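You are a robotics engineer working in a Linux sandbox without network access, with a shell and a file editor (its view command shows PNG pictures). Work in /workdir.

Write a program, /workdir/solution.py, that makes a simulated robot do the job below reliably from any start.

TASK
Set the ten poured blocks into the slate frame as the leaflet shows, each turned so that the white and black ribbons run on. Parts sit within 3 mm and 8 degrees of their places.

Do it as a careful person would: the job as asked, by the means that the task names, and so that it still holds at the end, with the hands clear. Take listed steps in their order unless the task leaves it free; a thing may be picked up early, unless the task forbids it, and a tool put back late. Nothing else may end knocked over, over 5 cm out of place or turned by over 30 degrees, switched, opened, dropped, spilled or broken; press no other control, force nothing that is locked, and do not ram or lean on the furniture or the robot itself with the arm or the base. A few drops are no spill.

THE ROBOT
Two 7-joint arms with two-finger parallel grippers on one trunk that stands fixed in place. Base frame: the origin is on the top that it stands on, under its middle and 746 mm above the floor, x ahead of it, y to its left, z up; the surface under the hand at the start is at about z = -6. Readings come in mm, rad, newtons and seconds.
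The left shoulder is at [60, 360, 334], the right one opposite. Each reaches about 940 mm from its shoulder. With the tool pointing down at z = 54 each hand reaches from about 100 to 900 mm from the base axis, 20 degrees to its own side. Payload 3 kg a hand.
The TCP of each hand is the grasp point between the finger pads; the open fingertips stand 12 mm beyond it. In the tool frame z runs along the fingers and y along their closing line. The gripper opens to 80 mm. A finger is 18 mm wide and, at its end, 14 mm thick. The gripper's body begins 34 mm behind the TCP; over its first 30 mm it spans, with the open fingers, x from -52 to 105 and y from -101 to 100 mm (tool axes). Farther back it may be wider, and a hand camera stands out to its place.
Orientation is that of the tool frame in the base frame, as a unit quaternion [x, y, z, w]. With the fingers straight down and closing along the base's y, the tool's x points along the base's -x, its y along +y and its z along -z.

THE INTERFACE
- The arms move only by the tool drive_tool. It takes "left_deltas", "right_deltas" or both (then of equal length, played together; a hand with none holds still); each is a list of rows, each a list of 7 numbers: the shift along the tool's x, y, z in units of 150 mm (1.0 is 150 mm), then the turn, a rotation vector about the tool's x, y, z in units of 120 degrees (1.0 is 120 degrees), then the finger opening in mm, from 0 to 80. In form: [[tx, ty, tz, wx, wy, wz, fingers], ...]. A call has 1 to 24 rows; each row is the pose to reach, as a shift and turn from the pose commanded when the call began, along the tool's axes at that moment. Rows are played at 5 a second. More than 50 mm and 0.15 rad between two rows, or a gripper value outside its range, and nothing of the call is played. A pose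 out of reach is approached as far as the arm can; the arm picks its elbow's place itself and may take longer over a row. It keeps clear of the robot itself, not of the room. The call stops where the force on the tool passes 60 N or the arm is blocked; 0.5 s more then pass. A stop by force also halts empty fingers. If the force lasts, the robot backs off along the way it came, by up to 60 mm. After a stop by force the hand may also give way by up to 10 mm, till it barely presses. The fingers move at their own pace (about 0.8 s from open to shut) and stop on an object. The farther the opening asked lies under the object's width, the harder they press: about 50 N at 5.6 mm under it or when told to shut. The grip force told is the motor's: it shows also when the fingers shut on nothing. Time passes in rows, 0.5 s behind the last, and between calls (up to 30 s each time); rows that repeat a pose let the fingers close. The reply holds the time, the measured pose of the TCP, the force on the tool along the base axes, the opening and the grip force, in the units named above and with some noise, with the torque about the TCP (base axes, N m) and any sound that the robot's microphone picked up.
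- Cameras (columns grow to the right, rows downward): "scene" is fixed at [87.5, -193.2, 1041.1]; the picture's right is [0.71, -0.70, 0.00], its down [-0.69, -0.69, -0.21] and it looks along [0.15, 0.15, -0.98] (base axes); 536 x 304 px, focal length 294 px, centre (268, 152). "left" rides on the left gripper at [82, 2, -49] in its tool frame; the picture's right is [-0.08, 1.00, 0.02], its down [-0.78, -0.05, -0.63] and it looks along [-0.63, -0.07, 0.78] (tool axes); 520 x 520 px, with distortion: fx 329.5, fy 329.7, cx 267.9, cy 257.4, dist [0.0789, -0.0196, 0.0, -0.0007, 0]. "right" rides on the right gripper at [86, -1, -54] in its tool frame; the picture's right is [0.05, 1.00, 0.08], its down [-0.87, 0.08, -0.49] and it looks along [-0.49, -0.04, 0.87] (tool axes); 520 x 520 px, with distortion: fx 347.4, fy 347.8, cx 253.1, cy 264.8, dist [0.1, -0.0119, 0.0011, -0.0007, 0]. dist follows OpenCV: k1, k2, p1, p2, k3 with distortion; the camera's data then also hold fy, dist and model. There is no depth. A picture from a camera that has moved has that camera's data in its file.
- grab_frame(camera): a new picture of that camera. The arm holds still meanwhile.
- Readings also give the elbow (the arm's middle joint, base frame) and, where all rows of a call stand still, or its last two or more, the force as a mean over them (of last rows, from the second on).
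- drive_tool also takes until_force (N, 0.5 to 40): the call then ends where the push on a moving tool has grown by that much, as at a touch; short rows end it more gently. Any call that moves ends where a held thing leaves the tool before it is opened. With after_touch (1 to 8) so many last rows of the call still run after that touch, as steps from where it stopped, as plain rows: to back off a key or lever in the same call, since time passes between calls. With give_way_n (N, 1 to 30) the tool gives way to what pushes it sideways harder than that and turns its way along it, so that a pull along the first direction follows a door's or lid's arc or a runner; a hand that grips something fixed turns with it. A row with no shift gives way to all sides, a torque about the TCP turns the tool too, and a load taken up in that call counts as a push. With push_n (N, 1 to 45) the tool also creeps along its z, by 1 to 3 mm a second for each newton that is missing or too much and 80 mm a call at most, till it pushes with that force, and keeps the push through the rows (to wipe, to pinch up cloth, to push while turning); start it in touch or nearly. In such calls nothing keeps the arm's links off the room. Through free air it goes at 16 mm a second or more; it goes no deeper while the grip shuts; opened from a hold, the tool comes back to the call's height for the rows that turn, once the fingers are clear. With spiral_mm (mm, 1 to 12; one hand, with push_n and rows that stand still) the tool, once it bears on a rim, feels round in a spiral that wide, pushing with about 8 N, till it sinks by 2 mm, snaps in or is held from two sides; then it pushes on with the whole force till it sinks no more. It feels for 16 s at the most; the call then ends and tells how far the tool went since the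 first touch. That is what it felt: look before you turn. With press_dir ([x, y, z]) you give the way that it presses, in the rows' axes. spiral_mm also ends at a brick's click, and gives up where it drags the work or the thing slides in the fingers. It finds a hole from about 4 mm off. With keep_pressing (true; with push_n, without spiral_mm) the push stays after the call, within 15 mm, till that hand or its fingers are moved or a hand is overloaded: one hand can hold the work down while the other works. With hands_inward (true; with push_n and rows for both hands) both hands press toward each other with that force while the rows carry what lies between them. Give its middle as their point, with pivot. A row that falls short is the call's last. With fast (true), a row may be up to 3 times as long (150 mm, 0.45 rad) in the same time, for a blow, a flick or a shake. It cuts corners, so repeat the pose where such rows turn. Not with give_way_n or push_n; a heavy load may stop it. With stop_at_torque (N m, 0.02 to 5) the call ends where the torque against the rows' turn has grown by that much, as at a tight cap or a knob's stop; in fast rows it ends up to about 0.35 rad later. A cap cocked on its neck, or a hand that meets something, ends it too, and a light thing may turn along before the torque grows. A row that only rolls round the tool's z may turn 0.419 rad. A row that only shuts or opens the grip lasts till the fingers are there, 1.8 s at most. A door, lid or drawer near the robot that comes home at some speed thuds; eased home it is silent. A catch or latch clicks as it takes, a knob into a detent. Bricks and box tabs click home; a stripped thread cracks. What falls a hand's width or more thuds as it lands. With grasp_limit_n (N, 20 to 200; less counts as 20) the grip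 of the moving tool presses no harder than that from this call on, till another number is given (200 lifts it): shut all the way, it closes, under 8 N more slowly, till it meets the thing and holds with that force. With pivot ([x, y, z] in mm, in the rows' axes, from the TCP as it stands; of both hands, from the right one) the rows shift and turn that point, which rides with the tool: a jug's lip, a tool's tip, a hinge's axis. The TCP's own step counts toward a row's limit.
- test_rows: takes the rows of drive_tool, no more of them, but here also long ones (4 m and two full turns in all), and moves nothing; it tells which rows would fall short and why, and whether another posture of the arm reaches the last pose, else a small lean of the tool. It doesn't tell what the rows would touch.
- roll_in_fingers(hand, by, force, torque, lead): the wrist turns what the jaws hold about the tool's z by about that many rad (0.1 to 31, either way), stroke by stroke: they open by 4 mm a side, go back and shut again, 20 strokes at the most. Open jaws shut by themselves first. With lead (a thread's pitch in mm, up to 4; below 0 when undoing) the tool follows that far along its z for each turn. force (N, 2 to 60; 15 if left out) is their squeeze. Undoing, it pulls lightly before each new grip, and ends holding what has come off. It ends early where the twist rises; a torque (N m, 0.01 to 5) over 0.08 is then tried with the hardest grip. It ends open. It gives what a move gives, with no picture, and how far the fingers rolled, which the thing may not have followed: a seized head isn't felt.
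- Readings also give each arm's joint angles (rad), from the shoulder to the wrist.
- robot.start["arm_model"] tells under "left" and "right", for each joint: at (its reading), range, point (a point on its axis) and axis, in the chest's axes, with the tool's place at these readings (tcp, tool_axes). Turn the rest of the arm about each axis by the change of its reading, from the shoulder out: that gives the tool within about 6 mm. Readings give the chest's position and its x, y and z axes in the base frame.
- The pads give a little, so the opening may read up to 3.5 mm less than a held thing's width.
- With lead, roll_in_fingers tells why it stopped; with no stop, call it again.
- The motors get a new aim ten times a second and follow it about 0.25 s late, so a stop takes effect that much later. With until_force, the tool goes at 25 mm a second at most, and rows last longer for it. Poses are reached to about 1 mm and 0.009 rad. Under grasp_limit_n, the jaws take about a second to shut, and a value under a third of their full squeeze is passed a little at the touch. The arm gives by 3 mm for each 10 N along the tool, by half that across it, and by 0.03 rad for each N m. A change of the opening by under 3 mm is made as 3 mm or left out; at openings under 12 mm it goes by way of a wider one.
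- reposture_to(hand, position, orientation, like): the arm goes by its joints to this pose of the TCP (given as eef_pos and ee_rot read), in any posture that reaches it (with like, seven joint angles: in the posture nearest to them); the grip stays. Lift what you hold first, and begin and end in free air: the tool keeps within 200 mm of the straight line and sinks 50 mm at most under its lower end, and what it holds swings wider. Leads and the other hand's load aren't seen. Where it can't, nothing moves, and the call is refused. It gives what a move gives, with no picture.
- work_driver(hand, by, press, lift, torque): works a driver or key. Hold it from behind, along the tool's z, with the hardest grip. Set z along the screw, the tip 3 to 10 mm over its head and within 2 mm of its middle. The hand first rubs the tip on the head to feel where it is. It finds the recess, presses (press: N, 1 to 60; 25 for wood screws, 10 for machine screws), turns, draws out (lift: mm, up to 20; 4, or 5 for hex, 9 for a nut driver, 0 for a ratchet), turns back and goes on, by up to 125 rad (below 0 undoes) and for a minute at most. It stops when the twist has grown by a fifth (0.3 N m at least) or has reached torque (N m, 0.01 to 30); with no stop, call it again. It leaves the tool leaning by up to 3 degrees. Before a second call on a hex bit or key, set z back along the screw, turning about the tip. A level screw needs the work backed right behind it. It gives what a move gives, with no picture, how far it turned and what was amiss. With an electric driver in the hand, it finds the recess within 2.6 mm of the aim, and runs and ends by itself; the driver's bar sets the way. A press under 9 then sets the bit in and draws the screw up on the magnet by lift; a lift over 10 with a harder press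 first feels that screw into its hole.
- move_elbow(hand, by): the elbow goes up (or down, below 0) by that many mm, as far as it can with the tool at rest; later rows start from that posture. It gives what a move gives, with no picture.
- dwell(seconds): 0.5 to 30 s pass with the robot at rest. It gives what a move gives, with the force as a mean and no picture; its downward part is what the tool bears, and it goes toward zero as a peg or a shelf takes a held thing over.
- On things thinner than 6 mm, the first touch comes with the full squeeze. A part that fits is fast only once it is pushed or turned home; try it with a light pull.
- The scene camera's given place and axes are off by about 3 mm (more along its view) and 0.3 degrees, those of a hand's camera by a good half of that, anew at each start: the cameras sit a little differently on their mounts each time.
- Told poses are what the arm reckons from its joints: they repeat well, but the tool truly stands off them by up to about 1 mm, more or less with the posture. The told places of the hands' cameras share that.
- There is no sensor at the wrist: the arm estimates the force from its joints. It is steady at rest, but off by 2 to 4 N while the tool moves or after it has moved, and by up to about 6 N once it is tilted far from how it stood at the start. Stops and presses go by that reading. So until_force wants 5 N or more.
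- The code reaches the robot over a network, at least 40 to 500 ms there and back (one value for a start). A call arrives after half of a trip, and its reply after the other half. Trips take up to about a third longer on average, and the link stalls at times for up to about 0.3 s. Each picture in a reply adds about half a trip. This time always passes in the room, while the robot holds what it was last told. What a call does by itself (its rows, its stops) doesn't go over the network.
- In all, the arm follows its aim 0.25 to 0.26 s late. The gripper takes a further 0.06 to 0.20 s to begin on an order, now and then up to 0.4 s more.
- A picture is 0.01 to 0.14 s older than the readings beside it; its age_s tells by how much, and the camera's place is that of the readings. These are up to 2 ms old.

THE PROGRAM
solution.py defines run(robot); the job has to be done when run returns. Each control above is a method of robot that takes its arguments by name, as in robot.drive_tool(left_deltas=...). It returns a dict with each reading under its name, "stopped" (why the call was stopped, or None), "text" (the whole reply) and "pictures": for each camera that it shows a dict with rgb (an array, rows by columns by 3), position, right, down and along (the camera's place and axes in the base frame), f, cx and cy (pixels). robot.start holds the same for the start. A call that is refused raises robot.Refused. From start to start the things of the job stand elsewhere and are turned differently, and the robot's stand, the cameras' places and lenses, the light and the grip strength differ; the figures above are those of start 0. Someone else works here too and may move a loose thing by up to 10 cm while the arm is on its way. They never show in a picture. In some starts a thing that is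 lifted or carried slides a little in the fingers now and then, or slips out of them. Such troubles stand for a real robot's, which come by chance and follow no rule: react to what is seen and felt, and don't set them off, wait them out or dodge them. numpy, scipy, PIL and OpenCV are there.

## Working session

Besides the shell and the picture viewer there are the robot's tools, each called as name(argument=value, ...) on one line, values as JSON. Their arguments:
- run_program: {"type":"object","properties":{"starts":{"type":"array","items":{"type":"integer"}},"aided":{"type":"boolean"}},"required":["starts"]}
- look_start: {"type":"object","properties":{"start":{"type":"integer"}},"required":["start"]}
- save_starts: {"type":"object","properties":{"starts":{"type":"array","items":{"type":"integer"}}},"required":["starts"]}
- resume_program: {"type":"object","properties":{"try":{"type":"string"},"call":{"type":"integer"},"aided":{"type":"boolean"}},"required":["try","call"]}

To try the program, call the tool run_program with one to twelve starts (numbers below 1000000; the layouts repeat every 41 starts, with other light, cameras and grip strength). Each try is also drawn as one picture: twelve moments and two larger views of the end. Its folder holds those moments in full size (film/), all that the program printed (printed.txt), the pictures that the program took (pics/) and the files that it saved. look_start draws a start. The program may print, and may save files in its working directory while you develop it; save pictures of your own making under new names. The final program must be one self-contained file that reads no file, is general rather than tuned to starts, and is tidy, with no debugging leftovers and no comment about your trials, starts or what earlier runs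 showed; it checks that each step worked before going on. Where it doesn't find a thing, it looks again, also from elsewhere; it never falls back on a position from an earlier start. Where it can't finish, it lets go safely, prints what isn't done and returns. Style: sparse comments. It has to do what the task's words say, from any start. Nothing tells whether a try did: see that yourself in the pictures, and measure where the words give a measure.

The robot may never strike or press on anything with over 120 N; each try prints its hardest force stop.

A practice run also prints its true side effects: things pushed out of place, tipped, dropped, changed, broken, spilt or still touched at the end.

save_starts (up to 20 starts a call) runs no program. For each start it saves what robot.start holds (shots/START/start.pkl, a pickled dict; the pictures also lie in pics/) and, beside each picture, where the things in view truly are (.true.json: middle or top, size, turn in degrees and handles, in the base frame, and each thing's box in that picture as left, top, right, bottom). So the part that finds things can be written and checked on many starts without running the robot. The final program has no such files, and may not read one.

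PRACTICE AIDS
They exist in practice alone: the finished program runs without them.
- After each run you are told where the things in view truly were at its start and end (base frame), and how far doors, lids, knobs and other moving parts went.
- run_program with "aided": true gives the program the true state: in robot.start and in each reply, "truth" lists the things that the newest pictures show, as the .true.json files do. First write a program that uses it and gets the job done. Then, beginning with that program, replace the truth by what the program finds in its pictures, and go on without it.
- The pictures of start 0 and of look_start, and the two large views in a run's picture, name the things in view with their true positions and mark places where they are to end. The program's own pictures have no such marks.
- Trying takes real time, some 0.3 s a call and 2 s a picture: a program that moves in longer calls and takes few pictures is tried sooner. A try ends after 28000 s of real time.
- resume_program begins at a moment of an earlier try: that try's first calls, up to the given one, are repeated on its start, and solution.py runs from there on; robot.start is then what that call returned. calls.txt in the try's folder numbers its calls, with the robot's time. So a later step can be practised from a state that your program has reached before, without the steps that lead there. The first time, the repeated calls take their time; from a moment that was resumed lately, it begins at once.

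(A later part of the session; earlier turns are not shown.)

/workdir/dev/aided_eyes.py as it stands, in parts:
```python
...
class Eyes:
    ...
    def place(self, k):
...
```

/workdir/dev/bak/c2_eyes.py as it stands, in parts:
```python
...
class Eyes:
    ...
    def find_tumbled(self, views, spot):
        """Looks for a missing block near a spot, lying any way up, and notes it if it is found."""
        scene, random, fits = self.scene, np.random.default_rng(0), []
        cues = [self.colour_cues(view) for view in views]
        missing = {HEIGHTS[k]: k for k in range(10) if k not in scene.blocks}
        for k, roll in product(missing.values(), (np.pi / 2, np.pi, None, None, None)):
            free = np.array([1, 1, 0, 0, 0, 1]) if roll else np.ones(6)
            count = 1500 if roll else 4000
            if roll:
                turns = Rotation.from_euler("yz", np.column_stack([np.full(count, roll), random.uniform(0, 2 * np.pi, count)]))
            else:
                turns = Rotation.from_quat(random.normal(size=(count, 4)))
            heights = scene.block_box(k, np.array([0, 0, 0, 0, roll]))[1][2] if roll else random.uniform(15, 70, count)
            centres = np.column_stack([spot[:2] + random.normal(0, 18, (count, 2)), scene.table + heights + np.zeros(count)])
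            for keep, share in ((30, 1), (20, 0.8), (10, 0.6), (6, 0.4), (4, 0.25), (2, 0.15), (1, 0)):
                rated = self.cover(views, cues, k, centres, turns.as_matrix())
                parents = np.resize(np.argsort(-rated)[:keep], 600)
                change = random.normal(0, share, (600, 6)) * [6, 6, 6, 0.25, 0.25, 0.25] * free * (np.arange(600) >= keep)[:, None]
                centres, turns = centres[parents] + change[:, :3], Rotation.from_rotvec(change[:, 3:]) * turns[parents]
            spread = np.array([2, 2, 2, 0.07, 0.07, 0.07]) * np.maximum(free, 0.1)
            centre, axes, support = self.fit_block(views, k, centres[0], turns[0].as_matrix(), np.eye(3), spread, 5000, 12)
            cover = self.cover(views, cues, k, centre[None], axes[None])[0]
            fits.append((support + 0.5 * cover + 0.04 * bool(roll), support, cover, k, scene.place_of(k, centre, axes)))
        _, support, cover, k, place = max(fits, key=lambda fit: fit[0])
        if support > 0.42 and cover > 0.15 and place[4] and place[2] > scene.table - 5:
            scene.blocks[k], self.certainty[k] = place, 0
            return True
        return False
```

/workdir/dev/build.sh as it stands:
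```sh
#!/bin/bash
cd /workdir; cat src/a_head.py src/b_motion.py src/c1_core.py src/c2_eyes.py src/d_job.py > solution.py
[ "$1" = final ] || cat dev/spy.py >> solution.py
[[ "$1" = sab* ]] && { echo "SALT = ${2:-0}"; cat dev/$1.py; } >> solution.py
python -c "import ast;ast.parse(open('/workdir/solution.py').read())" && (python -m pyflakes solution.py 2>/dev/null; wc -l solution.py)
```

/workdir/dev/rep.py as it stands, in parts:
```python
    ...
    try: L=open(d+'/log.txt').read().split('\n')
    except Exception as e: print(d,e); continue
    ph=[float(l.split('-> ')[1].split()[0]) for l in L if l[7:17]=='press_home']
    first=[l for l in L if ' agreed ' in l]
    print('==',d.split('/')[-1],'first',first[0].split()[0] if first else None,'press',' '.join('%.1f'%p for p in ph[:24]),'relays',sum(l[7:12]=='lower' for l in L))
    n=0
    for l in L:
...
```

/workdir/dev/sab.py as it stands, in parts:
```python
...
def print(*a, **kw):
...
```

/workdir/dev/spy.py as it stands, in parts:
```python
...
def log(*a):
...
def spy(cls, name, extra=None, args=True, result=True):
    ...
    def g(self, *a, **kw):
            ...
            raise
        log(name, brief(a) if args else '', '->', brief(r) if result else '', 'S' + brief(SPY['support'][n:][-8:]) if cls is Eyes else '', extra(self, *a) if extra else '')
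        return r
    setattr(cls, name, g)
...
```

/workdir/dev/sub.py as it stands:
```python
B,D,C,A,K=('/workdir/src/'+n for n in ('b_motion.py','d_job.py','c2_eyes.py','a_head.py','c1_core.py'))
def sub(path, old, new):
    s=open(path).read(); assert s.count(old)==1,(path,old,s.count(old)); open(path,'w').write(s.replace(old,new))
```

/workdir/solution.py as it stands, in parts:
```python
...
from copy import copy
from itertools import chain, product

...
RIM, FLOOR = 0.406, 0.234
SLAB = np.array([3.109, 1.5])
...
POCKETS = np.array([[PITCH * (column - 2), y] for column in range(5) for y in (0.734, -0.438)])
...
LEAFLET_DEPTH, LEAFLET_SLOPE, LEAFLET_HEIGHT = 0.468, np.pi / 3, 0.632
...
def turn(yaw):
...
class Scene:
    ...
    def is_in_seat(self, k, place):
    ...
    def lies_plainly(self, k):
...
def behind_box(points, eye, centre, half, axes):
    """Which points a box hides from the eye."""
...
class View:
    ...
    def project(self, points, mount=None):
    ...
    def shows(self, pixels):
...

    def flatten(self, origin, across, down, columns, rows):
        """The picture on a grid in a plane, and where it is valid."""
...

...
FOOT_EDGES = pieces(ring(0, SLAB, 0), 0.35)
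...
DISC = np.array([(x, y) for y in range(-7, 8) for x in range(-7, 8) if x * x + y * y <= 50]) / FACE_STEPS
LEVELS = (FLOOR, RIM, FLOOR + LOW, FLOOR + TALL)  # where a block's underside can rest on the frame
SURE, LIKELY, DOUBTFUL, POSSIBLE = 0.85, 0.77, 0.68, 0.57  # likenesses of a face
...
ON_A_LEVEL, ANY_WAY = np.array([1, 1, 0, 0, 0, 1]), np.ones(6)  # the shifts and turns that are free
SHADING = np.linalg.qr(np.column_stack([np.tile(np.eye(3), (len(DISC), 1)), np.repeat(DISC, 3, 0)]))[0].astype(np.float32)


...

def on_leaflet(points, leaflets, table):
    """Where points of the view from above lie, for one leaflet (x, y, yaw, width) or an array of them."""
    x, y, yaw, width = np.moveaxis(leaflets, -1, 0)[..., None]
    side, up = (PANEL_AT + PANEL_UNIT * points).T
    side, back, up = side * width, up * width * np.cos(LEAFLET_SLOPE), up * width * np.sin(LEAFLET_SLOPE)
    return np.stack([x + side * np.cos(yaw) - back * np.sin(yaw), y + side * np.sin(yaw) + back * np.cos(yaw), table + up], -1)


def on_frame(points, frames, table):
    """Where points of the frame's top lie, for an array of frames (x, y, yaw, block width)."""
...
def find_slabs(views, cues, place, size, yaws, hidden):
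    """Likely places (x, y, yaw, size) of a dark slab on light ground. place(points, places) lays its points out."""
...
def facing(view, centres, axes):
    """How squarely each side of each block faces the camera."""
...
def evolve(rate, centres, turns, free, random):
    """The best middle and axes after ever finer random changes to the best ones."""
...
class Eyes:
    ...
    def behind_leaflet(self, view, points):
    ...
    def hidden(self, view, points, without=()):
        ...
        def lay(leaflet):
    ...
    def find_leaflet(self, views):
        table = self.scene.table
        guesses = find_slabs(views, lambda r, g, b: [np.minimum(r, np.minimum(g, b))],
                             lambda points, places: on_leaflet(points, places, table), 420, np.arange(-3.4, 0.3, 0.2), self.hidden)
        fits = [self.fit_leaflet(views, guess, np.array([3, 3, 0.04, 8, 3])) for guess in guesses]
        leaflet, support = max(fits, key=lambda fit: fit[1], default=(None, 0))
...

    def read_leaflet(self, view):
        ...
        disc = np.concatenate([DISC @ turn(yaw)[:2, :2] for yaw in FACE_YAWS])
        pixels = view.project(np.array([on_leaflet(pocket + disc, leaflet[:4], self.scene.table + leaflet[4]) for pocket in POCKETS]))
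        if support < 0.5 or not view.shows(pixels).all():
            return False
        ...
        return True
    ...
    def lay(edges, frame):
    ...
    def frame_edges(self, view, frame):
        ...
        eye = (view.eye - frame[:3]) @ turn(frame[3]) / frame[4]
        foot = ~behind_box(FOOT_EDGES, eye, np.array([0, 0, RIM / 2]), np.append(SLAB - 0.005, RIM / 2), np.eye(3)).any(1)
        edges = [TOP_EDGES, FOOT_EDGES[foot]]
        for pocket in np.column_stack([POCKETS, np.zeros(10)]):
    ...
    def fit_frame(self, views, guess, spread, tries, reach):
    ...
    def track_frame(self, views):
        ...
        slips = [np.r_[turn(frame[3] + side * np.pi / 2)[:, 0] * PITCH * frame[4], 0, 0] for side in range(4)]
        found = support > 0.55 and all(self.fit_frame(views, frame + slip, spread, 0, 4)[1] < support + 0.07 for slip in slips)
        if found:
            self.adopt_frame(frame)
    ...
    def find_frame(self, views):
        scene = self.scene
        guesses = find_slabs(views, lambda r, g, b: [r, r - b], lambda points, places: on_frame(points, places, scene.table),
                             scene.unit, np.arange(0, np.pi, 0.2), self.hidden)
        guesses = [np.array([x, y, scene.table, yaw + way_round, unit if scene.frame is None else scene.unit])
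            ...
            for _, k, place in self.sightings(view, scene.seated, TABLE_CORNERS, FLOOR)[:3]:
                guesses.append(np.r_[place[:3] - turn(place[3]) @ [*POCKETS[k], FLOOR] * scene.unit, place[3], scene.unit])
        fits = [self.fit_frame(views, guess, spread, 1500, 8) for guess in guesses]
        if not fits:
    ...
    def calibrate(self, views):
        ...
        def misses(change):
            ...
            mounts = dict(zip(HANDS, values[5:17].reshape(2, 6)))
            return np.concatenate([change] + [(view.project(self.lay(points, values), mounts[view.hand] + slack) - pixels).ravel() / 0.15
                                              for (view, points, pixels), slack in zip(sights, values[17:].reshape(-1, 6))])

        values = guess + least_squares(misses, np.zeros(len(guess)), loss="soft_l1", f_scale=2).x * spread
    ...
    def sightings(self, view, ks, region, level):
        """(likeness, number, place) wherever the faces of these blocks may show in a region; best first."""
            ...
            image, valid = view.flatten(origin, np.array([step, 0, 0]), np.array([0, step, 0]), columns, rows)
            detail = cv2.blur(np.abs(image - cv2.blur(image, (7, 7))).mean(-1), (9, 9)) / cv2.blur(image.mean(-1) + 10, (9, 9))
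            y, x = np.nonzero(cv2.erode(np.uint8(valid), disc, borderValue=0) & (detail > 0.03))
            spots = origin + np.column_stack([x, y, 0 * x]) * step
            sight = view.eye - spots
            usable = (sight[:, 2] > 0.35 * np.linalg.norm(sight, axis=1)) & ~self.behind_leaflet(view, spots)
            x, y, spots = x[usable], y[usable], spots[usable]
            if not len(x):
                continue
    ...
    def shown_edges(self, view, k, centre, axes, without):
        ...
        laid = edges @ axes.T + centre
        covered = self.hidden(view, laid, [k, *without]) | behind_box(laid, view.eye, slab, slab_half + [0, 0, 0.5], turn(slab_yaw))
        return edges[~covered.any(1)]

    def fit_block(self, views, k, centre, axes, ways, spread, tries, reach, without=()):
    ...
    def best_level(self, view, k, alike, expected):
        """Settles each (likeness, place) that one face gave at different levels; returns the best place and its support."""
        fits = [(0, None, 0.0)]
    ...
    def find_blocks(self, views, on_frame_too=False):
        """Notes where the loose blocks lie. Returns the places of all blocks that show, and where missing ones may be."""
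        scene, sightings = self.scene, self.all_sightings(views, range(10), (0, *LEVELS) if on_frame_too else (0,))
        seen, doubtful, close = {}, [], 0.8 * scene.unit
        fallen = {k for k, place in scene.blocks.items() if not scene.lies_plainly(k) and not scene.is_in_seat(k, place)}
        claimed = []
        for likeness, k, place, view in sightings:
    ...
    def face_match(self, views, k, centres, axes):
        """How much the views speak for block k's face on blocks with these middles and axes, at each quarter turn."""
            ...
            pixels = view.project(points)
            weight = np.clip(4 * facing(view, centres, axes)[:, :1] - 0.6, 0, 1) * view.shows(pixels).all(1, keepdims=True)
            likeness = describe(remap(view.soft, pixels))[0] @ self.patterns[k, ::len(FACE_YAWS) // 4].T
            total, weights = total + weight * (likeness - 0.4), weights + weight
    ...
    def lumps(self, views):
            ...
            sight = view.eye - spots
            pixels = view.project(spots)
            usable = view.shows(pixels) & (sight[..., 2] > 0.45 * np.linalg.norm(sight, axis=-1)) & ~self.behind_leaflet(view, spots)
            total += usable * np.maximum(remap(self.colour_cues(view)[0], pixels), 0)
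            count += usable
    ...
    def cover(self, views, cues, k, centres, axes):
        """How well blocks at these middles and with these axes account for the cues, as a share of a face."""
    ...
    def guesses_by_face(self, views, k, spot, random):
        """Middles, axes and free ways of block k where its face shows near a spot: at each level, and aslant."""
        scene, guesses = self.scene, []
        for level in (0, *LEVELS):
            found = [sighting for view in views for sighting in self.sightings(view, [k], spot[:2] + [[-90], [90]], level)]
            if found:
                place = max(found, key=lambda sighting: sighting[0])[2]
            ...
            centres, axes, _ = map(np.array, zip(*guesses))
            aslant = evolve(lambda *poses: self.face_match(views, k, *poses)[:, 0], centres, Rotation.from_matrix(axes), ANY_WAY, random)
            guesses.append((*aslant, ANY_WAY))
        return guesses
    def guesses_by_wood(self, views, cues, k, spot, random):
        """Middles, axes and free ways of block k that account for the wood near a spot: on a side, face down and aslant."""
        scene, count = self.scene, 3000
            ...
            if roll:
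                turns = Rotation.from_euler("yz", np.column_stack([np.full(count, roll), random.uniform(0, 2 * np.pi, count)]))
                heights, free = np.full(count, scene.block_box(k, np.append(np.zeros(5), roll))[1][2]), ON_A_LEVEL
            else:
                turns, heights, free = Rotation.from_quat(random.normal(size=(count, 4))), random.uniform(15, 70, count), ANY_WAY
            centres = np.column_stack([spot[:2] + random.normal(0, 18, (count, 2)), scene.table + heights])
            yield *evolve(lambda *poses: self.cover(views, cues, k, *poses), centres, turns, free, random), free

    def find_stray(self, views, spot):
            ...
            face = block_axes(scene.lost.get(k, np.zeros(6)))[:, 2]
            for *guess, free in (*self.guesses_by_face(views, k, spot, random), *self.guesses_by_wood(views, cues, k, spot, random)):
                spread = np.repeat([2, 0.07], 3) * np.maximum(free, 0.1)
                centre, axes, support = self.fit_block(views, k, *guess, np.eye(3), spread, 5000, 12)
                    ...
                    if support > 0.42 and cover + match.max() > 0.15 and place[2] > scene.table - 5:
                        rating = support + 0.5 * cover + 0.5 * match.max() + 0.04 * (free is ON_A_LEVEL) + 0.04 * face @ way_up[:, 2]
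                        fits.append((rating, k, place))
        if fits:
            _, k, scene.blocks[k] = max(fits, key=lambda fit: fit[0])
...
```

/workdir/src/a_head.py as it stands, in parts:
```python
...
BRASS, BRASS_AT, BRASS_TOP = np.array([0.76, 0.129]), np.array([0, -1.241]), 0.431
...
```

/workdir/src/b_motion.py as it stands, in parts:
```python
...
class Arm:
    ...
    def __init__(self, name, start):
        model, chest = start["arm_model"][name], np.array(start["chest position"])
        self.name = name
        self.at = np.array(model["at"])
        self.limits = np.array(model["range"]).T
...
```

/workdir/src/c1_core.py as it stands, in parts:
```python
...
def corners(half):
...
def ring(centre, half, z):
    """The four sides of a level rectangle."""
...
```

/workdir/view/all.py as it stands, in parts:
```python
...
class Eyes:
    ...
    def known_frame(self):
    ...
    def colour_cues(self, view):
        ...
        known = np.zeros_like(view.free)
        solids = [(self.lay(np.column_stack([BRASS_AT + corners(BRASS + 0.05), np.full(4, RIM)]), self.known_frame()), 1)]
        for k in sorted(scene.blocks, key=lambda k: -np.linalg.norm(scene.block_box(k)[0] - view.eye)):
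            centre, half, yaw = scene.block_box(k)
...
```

```bash
cd /workdir/dev; python - <<'E'
from sub import *
sub(C, '''SHADING = np.linalg.qr(np.column_stack([np.tile(np.eye(3), (len(DISC), 1)), np.repeat(DISC, 3, 0)]))[0].astype(np.float32)
''', '')
sub(C, '''LEVELS = (FLOOR, RIM''', '''SHADING = np.float32(np.linalg.qr(np.hstack([np.tile(np.eye(3), (len(DISC), 1)), np.repeat(DISC, 3, 0)]))[0])
LEVELS = (FLOOR, RIM''')
sub(C, '''def on_leaflet(points, leaflets, table):
''', '''def stood_at(x, y, yaw, side, back, z):
    return np.stack([x + side * np.cos(yaw) - back * np.sin(yaw), y + side * np.sin(yaw) + back * np.cos(yaw), z], -1)


def on_leaflet(points, leaflets, table):
''')
sub(C, '''    side, back, up = side * width, up * width * np.cos(LEAFLET_SLOPE), up * width * np.sin(LEAFLET_SLOPE)
    return np.stack([x + side * np.cos(yaw) - back * np.sin(yaw), y + side * np.sin(yaw) + back * np.cos(yaw), table + up], -1)
''', '''    side, up = side * width, up * width
    return stood_at(x, y, yaw, side, up * np.cos(LEAFLET_SLOPE), table + up * np.sin(LEAFLET_SLOPE))
''')
sub(C, '''    return np.stack([x + side * np.cos(yaw) - back * np.sin(yaw), y + side * np.sin(yaw) + back * np.cos(yaw),
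                     table + RIM * unit + 0 * side], -1)
''', '''    return stood_at(x, y, yaw, side, back, table + RIM * unit + np.zeros_like(side))
''')
sub(C, '''        table = self.scene.table
        guesses = find_slabs(views, lambda r, g, b: [np.minimum(r, np.minimum(g, b))],
                             lambda points, places: on_leaflet(points, places, table), 420, np.arange(-3.4, 0.3, 0.2), self.hidden)
''', '''        guesses = find_slabs(views, lambda *rgb: [np.min(rgb, 0)], partial(on_leaflet, table=self.scene.table),
                             420, np.arange(-3.4, 0.3, 0.2), self.hidden)
''')
sub(A, 'from itertools import', 'from functools import partial\nfrom itertools import')
sub(C, '''        pixels = view.project(np.array([on_leaflet(pocket + disc, leaflet[:4], self.scene.table + leaflet[4]) for pocket in POCKETS]))
''', '''        foot = self.scene.table + leaflet[4]
        pixels = view.project(np.array([on_leaflet(pocket + disc, leaflet[:4], foot) for pocket in POCKETS]))
''')
sub(C, '''        foot = ~behind_box(FOOT_EDGES, eye, np.array([0, 0, RIM / 2]), np.append(SLAB - 0.005, RIM / 2), np.eye(3)).any(1)
''', '''        foot = ~behind_box(FOOT_EDGES, eye, [0, 0, RIM / 2], np.append(SLAB - 0.005, RIM / 2), np.eye(3)).any(1)
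''')
sub(C, '''        found = support > 0.55 and all(self.fit_frame(views, frame + slip, spread, 0, 4)[1] < support + 0.07 for slip in slips)
''', '''        rival = max(self.fit_frame(views, frame + slip, spread, 0, 4)[1] for slip in slips)
        found = support > max(0.55, rival - 0.07)
''')
sub(C, '''        guesses = find_slabs(views, lambda r, g, b: [r, r - b], lambda points, places: on_frame(points, places, scene.table),
''', '''        guesses = find_slabs(views, lambda r, g, b: [r, r - b], partial(on_frame, table=scene.table),
''')
sub(C, '''                guesses.append(np.r_[place[:3] - turn(place[3]) @ [*POCKETS[k], FLOOR] * scene.unit, place[3], scene.unit])
''', '''                origin = place[:3] - turn(place[3]) @ [*POCKETS[k], FLOOR] * scene.unit
                guesses.append(np.r_[origin, place[3], scene.unit])
''')
sub(C, '''            return np.concatenate([change] + [(view.project(self.lay(points, values), mounts[view.hand] + slack) - pixels).ravel() / 0.15
                                              for (view, points, pixels), slack in zip(sights, values[17:].reshape(-1, 6))])
''', '''            errors = [view.project(self.lay(points, values), mounts[view.hand] + slack) - pixels
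                      for (view, points, pixels), slack in zip(sights, values[17:].reshape(-1, 6))]
            return np.append(change, np.vstack(errors) / 0.15)
''')
sub(C, '''            detail = cv2.blur(np.abs(image - cv2.blur(image, (7, 7))).mean(-1), (9, 9)) / cv2.blur(image.mean(-1) + 10, (9, 9))
''', '''            detail = cv2.blur(np.abs(image - cv2.blur(image, (7, 7))).mean(-1), (9, 9))
            detail /= cv2.blur(image.mean(-1) + 10, (9, 9))
''')
sub(C, '''        covered = self.hidden(view, laid, [k, *without]) | behind_box(laid, view.eye, slab, slab_half + [0, 0, 0.5], turn(slab_yaw))
''', '''        covered = self.hidden(view, laid, [k, *without])
        covered |= behind_box(laid, view.eye, slab, slab_half + [0, 0, 0.5], turn(slab_yaw))
''')
sub(C, '''"""Settles each (likeness, place) that one face gave at different levels; returns the best place and its support."""''',
       '''"""The best place, and its support, among the (likeness, place) that one face gave at different levels."""''')
sub(C, '''"""Notes where the loose blocks lie. Returns the places of all blocks that show, and where missing ones may be."""''',
       '''"""Notes where loose blocks lie. Returns the places of all that show, and where missing ones may be."""''')
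sub(C, '''        fallen = {k for k, place in scene.blocks.items() if not scene.lies_plainly(k) and not scene.is_in_seat(k, place)}
''', '''        fallen = {k for k, place in scene.blocks.items() if not (scene.lies_plainly(k) or scene.is_in_seat(k, place))}
''')
sub(C, '''            weight = np.clip(4 * facing(view, centres, axes)[:, :1] - 0.6, 0, 1) * view.shows(pixels).all(1, keepdims=True)
''', '''            weight = np.clip(4 * facing(view, centres, axes)[:, :1] - 0.6, 0, 1) * view.shows(pixels).all(1)[:, None]
''')
sub(C, '''            sight = view.eye - spots
            pixels = view.project(spots)
            usable = view.shows(pixels) & (sight[..., 2] > 0.45 * np.linalg.norm(sight, axis=-1)) & ~self.behind_leaflet(view, spots)
''', '''            pixels = view.project(spots)
            usable = view.shows(pixels) & (view.steepness(spots) > 0.45) & ~self.behind_leaflet(view, spots)
''')
sub(C, '''            sight = view.eye - spots
            usable = (sight[:, 2] > 0.35 * np.linalg.norm(sight, axis=1)) & ~self.behind_leaflet(view, spots)
''', '''            usable = (view.steepness(spots) > 0.35) & ~self.behind_leaflet(view, spots)
''')
sub(K, '''    def flatten(self''', '''    def steepness(self, points):
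        sight = self.eye - points
        return sight[..., 2] / np.linalg.norm(sight, axis=-1)

    def flatten(self''')
sub(C, '''        scene, guesses = self.scene, []
        for level in (0, *LEVELS):
            found = [sighting for view in views for sighting in self.sightings(view, [k], spot[:2] + [[-90], [90]], level)]
''', '''        scene, region, guesses = self.scene, spot[:2] + [[-90], [90]], []
        for level in (0, *LEVELS):
            found = [sighting for view in views for sighting in self.sightings(view, [k], region, level)]
''')
sub(C, '''            aslant = evolve(lambda *poses: self.face_match(views, k, *poses)[:, 0], centres, Rotation.from_matrix(axes), ANY_WAY, random)
''', '''            turns = Rotation.from_matrix(axes)
            aslant = evolve(lambda *poses: self.face_match(views, k, *poses)[:, 0], centres, turns, ANY_WAY, random)
''')
sub(C, '''"""Middles, axes and free ways of block k that account for the wood near a spot: on a side, face down and aslant."""''',
       '''"""Middles, axes and free ways of block k that suit the wood near a spot: on a side, face down and aslant."""''')
sub(C, '''                turns = Rotation.from_euler("yz", np.column_stack([np.full(count, roll), random.uniform(0, 2 * np.pi, count)]))
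''', '''                turns = Rotation.from_euler("yz", [(roll, yaw) for yaw in random.uniform(0, 2 * np.pi, count)])
''')
sub(C, '''                turns, heights, free = Rotation.from_quat(random.normal(size=(count, 4))), random.uniform(15, 70, count), ANY_WAY
''', '''                turns = Rotation.from_quat(random.normal(size=(count, 4)))
                heights, free = random.uniform(15, 70, count), ANY_WAY
''')
sub(C, '''            yield *evolve(lambda *poses: self.cover(views, cues, k, *poses), centres, turns, free, random), free
''', '''            yield *evolve(partial(self.cover, views, cues, k), centres, turns, free, random), free
''')
sub(C, '''            for *guess, free in (*self.guesses_by_face(views, k, spot, random), *self.guesses_by_wood(views, cues, k, spot, random)):
''', '''            by_face = self.guesses_by_face(views, k, spot, random)
            for *guess, free in chain(by_face, self.guesses_by_wood(views, cues, k, spot, random)):
''')
sub(C, '''                        rating = support + 0.5 * cover + 0.5 * match.max() + 0.04 * (free is ON_A_LEVEL) + 0.04 * face @ way_up[:, 2]
                        fits.append((rating, k, place))
''', '''                        plausible = (free is ON_A_LEVEL) + face @ way_up[:, 2]
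                        fits.append((support + 0.5 * (cover + match.max()) + 0.04 * plausible, k, place))
''')
E
cat > lint.py <<'E'
import ast,builtins,re,symtable,sys
s=open('/workdir/solution.py').read(); t=ast.parse(s)
top=symtable.symtable(s,'s','exec'); G={x.get_name() for x in top.get_symbols() if x.is_assigned() or x.is_imported()}
def walk(tb,path):
    for x in tb.get_symbols():
        n=x.get_name()
        if x.is_global() and x.is_referenced() and n not in G and not hasattr(builtins,n): print('undefined',path,n)
    for c in tb.get_children(): walk(c,path+[c.get_name()])
walk(top,[])
loads={n.id for n in ast.walk(t) if isinstance(n,ast.Name) and isinstance(n.ctx,ast.Load)}; attrs={n.attr for n in ast.walk(t) if isinstance(n,ast.Attribute) and isinstance(n.ctx,ast.Load)}
print('unused globals',[g for g in G if g not in loads])
print('unused methods',[f.name for c in t.body if isinstance(c,ast.ClassDef) for f in c.body if isinstance(f,ast.FunctionDef) and f.name not in attrs])
print('unused attrs',{n.attr for n in ast.walk(t) if isinstance(n,ast.Attribute) and isinstance(n.ctx,ast.Store)}-attrs)
for f in ast.walk(t):
    if isinstance(f,ast.FunctionDef):
        st={n.id for n in ast.walk(f) if isinstance(n,ast.Name) and isinstance(n.ctx,ast.Store)}|{a.arg for a in f.args.args}; ld={n.id for n in ast.walk(f) if isinstance(n,ast.Name) and isinstance(n.ctx,ast.Load)}
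        if st-ld-{'_'}: print('unused local',f.name,st-ld-{'_'})
print('long',[i+1 for i,l in enumerate(s.split('\n')) if len(l)>120])
E
cd ..; dev/build.sh final; python dev/lint.py; cd dev;  python t24.py 025_start17:124,125,126:266,46
```

```text
1908 solution.py
unused globals ['run']
unused methods []
unused attrs {'name'}
unused local hover {'self'}
long [1138]
025_start17 [124, 125, 126] True 1.4s
   1 [267.22  46.11  38.36  -0.74   0.     0.  ] [267.22  46.11  54.74] [266.0, 46.0, 54.0] -42.0 0
```

```bash
cd /workdir/dev; python - <<'E'
from sub import *
sub(C, '''        solids = [(self.lay(np.column_stack([BRASS_AT + corners(BRASS + 0.05), np.full(4, RIM)]), self.known_frame()), 1)]
''', '''        solids = [(self.lay(ring(BRASS_AT, BRASS + 0.05, RIM)[:, 0], self.known_frame()), 1)]
''')
sub(B, '''        self.name = name
''', '')
sub('/workdir/dev/spy.py', '''            raise
        log(name''', '''            raise
        except Exception as e:
            if not hasattr(e, 'told'): e.told = 1; log('!! CRASH', name, traceback.format_exc()[-900:])
            raise
        log(name''')
E
cd ..; dev/build.sh final; python dev/lint.py; dev/build.sh sab 3
```

```text
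1907 solution.py
unused globals ['run']
unused methods []
unused attrs set()
unused local hover {'self'}
long []
2049 solution.py
```

run_program(starts=[17,60,61,62], aided=true)

```text
start 17: the program ran to its end; ended at 774 s after 560 calls; force stops 0; side effects: none; picture: runs/032_start17/film.png
truly, at the start (base frame, mm): slate frame middle [296.0, 62.0, 4.0], turned 58.0 degrees; low purple block middle [98.0, -127.0, 3.0], turned 4.0 degrees; tall purple block middle [578.0, 336.0, 11.0], turned -31.0 degrees; tall blue block middle [410.0, -17.0, 11.0], turned 149.0 degrees; low blue block middle [453.0, 440.0, 3.0], turned 54.0 degrees; low green block middle [742.0, 236.0, 3.0], turned 145.0 degrees; tall green block middle [523.0, 273.0, 11.0], turned -116.0 degrees; tall yellow block middle [134.0, 139.0, 11.0], turned -53.0 degrees; low yellow block middle [269.0, -152.0, 3.0], turned -100.0 degrees; low red block middle [568.0, 104.0, 3.0], turned -27.0 degrees; tall red block middle [463.0, 213.0, 11.0], turned -101.0 degrees; leaflet middle [569.0, -109.0, 122.0], turned -135.0 degrees
truly, at the end (base frame, mm): slate frame middle [296.0, 62.0, 4.0], turned 58.0 degrees; low purple block middle [212.0, -10.0, 14.0], turned 58.0 degrees; tall purple block middle [256.0, -39.0, 21.0], turned 58.0 degrees; tall blue block middle [240.0, 34.0, 21.0], turned 58.0 degrees; low blue block middle [285.0, 7.0, 14.0], turned 57.0 degrees; low green block middle [268.0, 80.0, 14.0], turned 58.0 degrees; tall green block middle [313.0, 52.0, 21.0], turned 58.0 degrees; tall yellow block middle [297.0, 124.0, 21.0], turned 57.0 degrees; low yellow block middle [342.0, 97.0, 14.0], turned 59.0 degrees; low red block middle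 [325.0, 169.0, 14.0], turned 58.0 degrees; tall red block middle [370.0, 141.0, 21.0], turned 58.0 degrees
All ten blocks sit in the frame as the leaflet shows.
t 774 cpu 99 pics 115

start 60: the program ran to its end; ended at 1730 s after 964 calls; force stops 0; side effects: none; picture: runs/032_start60/film.png
truly, at the start (base frame, mm): slate frame middle [360.0, -26.0, 2.0], turned -83.0 degrees; low purple block middle [295.0, 237.0, 1.0], turned 44.0 degrees; tall purple block middle [239.0, -223.0, 8.0], turned -14.0 degrees; tall blue block middle [401.0, -292.0, 8.0], turned 85.0 degrees; low blue block middle [222.0, 149.0, 1.0], turned -78.0 degrees; low green block middle [266.0, -313.0, 1.0], turned 137.0 degrees; tall green block middle [223.0, 18.0, 8.0], turned 175.0 degrees; tall yellow block middle [149.0, 77.0, 8.0], turned -97.0 degrees; low yellow block middle [126.0, -45.0, 1.0], turned -130.0 degrees; low red block middle [405.0, 184.0, 1.0], turned -176.0 degrees; tall red block middle [476.0, 392.0, 8.0], turned 104.0 degrees; leaflet middle [598.0, -33.0, 130.0], turned -94.0 degrees
truly, at the end (base frame, mm): slate frame middle [361.0, -26.0, 2.0], turned -83.0 degrees; low purple block middle [380.0, 82.0, 12.0], turned -83.0 degrees; tall purple block middle [328.0, 75.0, 19.0], turned -82.0 degrees; tall blue block middle [386.0, 30.0, 19.0], turned -83.0 degrees; low blue block middle [335.0, 24.0, 12.0], turned -83.0 degrees; low green block middle [393.0, -22.0, 12.0], turned -82.0 degrees; tall green block middle [341.0, -28.0, 19.0], turned -83.0 degrees; tall yellow block middle [400.0, -75.0, 19.0], turned -83.0 degrees; low yellow block middle [348.0, -80.0, 12.0], turned -82.0 degrees; low red block middle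 [407.0, -126.0, 12.0], turned -83.0 degrees; tall red block middle [355.0, -133.0, 19.0], turned -83.0 degrees
All ten blocks sit in the frame as the leaflet shows.
t 1730 cpu 191 pics 195

start 61: the program ran to its end; ended at 1286 s after 813 calls; force stops 0; side effects: none; picture: runs/032_start61/film.png
truly, at the start (base frame, mm): slate frame middle [379.0, 74.0, 1.0], turned 136.0 degrees; low purple block middle [439.0, -134.0, 0.0], turned -5.0 degrees; tall purple block middle [464.0, -204.0, 7.0], turned -125.0 degrees; tall blue block middle [261.0, -228.0, 7.0], turned -3.0 degrees; low blue block middle [254.0, -128.0, 0.0], turned -97.0 degrees; low green block middle [475.0, 271.0, 0.0], turned -153.0 degrees; tall green block middle [144.0, 6.0, 7.0], turned -1.0 degrees; tall yellow block middle [403.0, 546.0, 7.0], turned 141.0 degrees; low yellow block middle [194.0, 169.0, 0.0], turned -24.0 degrees; low red block middle [458.0, 480.0, 0.0], turned -120.0 degrees; tall red block middle [287.0, 240.0, 7.0], turned -106.0 degrees; leaflet middle [664.0, 90.0, 125.0], turned -92.0 degrees
truly, at the end (base frame, mm): slate frame middle [379.0, 75.0, 1.0], turned 136.0 degrees; low purple block middle [430.0, -19.0, 11.0], turned 136.0 degrees; tall purple block middle [465.0, 18.0, 18.0], turned 136.0 degrees; tall blue block middle [393.0, 17.0, 18.0], turned 136.0 degrees; low blue block middle [428.0, 54.0, 11.0], turned 136.0 degrees; low green block middle [357.0, 51.0, 11.0], turned 136.0 degrees; tall green block middle [392.0, 88.0, 18.0], turned 136.0 degrees; tall yellow block middle [320.0, 87.0, 18.0], turned 136.0 degrees; low yellow block middle [356.0, 123.0, 11.0], turned 136.0 degrees; low red block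 middle [283.0, 123.0, 11.0], turned 136.0 degrees; tall red block middle [319.0, 159.0, 18.0], turned 136.0 degrees
All ten blocks sit in the frame as the leaflet shows.
t 1286 cpu 124 pics 164

start 62: the program ran to its end; ended at 1497 s after 991 calls; force stops 0; side effects: none; picture: runs/032_start62/film.png
truly, at the start (base frame, mm): slate frame middle [387.0, 263.0, 3.0], turned 144.0 degrees; low purple block middle [521.0, 452.0, 3.0], turned 10.0 degrees; tall purple block middle [497.0, 93.0, 10.0], turned -140.0 degrees; tall blue block middle [148.0, 21.0, 10.0], turned -27.0 degrees; low blue block middle [252.0, 91.0, 3.0], turned -152.0 degrees; low green block middle [279.0, -129.0, 3.0], turned 109.0 degrees; tall green block middle [364.0, -30.0, 10.0], turned -105.0 degrees; tall yellow block middle [676.0, 230.0, 10.0], turned -169.0 degrees; low yellow block middle [681.0, 435.0, 3.0], turned 163.0 degrees; low red block middle [618.0, 338.0, 3.0], turned -41.0 degrees; tall red block middle [801.0, 307.0, 10.0], turned 152.0 degrees; leaflet middle [574.0, -96.0, 117.0], turned -141.0 degrees
truly, at the end (base frame, mm): slate frame middle [387.0, 263.0, 3.0], turned 143.0 degrees; low purple block middle [455.0, 168.0, 14.0], turned 143.0 degrees; tall purple block middle [488.0, 213.0, 22.0], turned 143.0 degrees; tall blue block middle [410.0, 202.0, 22.0], turned 144.0 degrees; low blue block middle [444.0, 246.0, 14.0], turned 142.0 degrees; low green block middle [365.0, 235.0, 14.0], turned 143.0 degrees; tall green block middle [399.0, 280.0, 22.0], turned 143.0 degrees; tall yellow block middle [320.0, 269.0, 22.0], turned 143.0 degrees; low yellow block middle [354.0, 314.0, 14.0], turned 143.0 degrees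; low red block middle [276.0, 302.0, 14.0], turned 143.0 degrees; tall red block middle [309.0, 347.0, 22.0], turned 143.0 degrees
Not done: setting the low purple block
t 1497 cpu 207 pics 230
```

```bash
cd /workdir; for s in 17 60 61 62; do python dev/rep2.py 032_start$s | head -14 | cut -c1-180; done
```

```text
== 032_start17
   611.3 find_stray [[v89 v90 v91] [284.61 2.24 3.75 0.7 0. 0. ]] -> False 
   good: 0@12 0@12 0@-7 0@12 12@6 0@-7 0@5 90@-7 0@-7 0@-7
== 032_start60
   426.5 pick [3 T(26 right [0, -0.15, 0, False] 59 False)] -> False
   733.7 find_stray [[v75 v76 v77] [ 400.71 -122.43 2.41 5.24 0. 0. ]] -> False 
   972.2 force right pick g  [140.6 -5.5 17. -0.83 0.95] [-1.9, -1.0, 2.3] [-1. -0.76 2.19 2.71 2.06 1.5 0.26]
   975.6 !! pick the tall yellow block was not caught 
   1015.1 find_stray [[v109 v110 v111] [383.35 81.49 -8.44 4.89 0. 0. ]] -> True  6:[137.56 -1.97 -10.57 -0.83 -0.01 1.58] err[-0.44 0.03 -2.82 89.68] tilt90 0:[381.11 82.14 2.1 -1
   1027.7 !! confirm the low purple block does not sit right 
   1047.2 find_stray [[v116 v117 v118] [383.35 81.49 -7.68 4.89 0. 0. ]] -> True  6:[137.56 -1.97 -10.57 -0.83 -0.01 1.58] err[-0.44 0.03 -2.82 89.68] tilt90 0:[380.92 82.06 2.76 -
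   1369.5 find_stray [[v150 v151 v152] [ 410.36 -110.65 -8.25 1.22 0. 0. ]] -> True  0:[381.08 82.05 2.19 -1.43 0. 0. ] err[ 1.08 0.05 -1. 1.35] tilt0 2:[ 391.76 -109.14 34.42 1.31
   1386.8 find_stray [[v153 v154 v155] [404. -64. 16.75]] -> False  0:[381.08 82.05 2.19 -1.43 0. 0. ] err[ 1.08 0.05 -1. 1.35] tilt0 2:[ 391.76 -109.14 34.42 1.31 0. 0. ] err[-0.2
   1442.3 find_stray [[v160 v161 v162] [ 358.69 -137.54 2.28 4.54 0. 0. ]] -> True  0:[381.08 82.05 2.19 -1.43 0. 0. ] err[ 1.08 0.05 -1. 1.35] tilt0 2:[ 391.76 -109.14 34.42 1.31 
   1454.3 !! confirm the low purple block does not sit right 
   1473.6 find_stray [[v167 v168 v169] [383.35 81.49 -7.09 4.89 0. 0. ]] -> True  2:[ 391.76 -109.14 34.42 1.31 0. 0. ] err[-0.24 -0.14 -0.39 -0.12] tilt0 8:[ 356.9 -138.36 10.02 -
   1533.5 locate_block [v173 8] -> False S[0.35 0.34] [ 356.9 -138.36 10.02 -1.74 0. 0. ]err[-50.1 -12.36 6.82 -16.87] tilt0
== 032_start61
   138.9 find_stray [[v21 v22 v23] [256. -16. 14.98]] -> True  8:[258.25 -20.07 -9.98 2.38 -0.01 3.14] err[ -0.75 -0.07 -70.23 -89.52] tilt179
   799.8 find_stray [[v97 v98 v99] [ 376. -124. 15.24]] -> True  5:[ 374.85 -124.91 -9.85 2.02 0. 3.15] err[ 230.85 -130.91 -0.98 116.89] tilt0
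   971.9 find_stray [[v118 v119 v120] [425.33 53.78 0.08 1.92 0. 0. ]] -> False 
   1149.5 find_stray [[v142 v143 v144] [431.06 -15.17 0.19 2.27 0. 0. ]] -> False 
   good: 180@-10 90@-8 0@-8 39@-10 0@-10 0@8 11@1 0@-10 0@1 90@-8 0@-10 180@-10 90@-10 0@-10 180@-10 90@-10 0@-10
== 032_start62
   153.0 !! recover the left arm finds no way to park 
   580.8 find_stray [[v76 v77 v78] [272. -36. 15.64]] -> True  9:[272.6 -36.11 -7.75 -0.36 -0.04 3.14] err[-528.4 -343.11 0.36 -172.43] tilt0
   723.7 !! pick the tall yellow block was not caught 
   915.3 !! pick the right hand fell short: the held thing left the tool
   1124.7 find_stray [[v151 v152 v153] [455.18 159.38 -9.23 2.44 0. 0. ]] -> True  1:[487.39 206.12 13.07 -2.36 0. 0. ] err[-1.61 0.12 0.27 -1.1 ] tilt0 0:[453.93 167.92 5.61 2.5 0
   1247.2 !! work no block that is due can be found and reached 
   1272.3 !! work no block that is due can be found and reached 
   1297.7 !! work no block that is due can be found and reached 
   1324.0 !! work no block that is due can be found and reached 
   1348.1 !! work no block that is due can be found and reached 
   1372.2 !! work no block that is due can be found and reached 
   1396.2 !! work no block that is due can be found and reached 
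   1420.6 !! work no block that is due can be found and reached 
```

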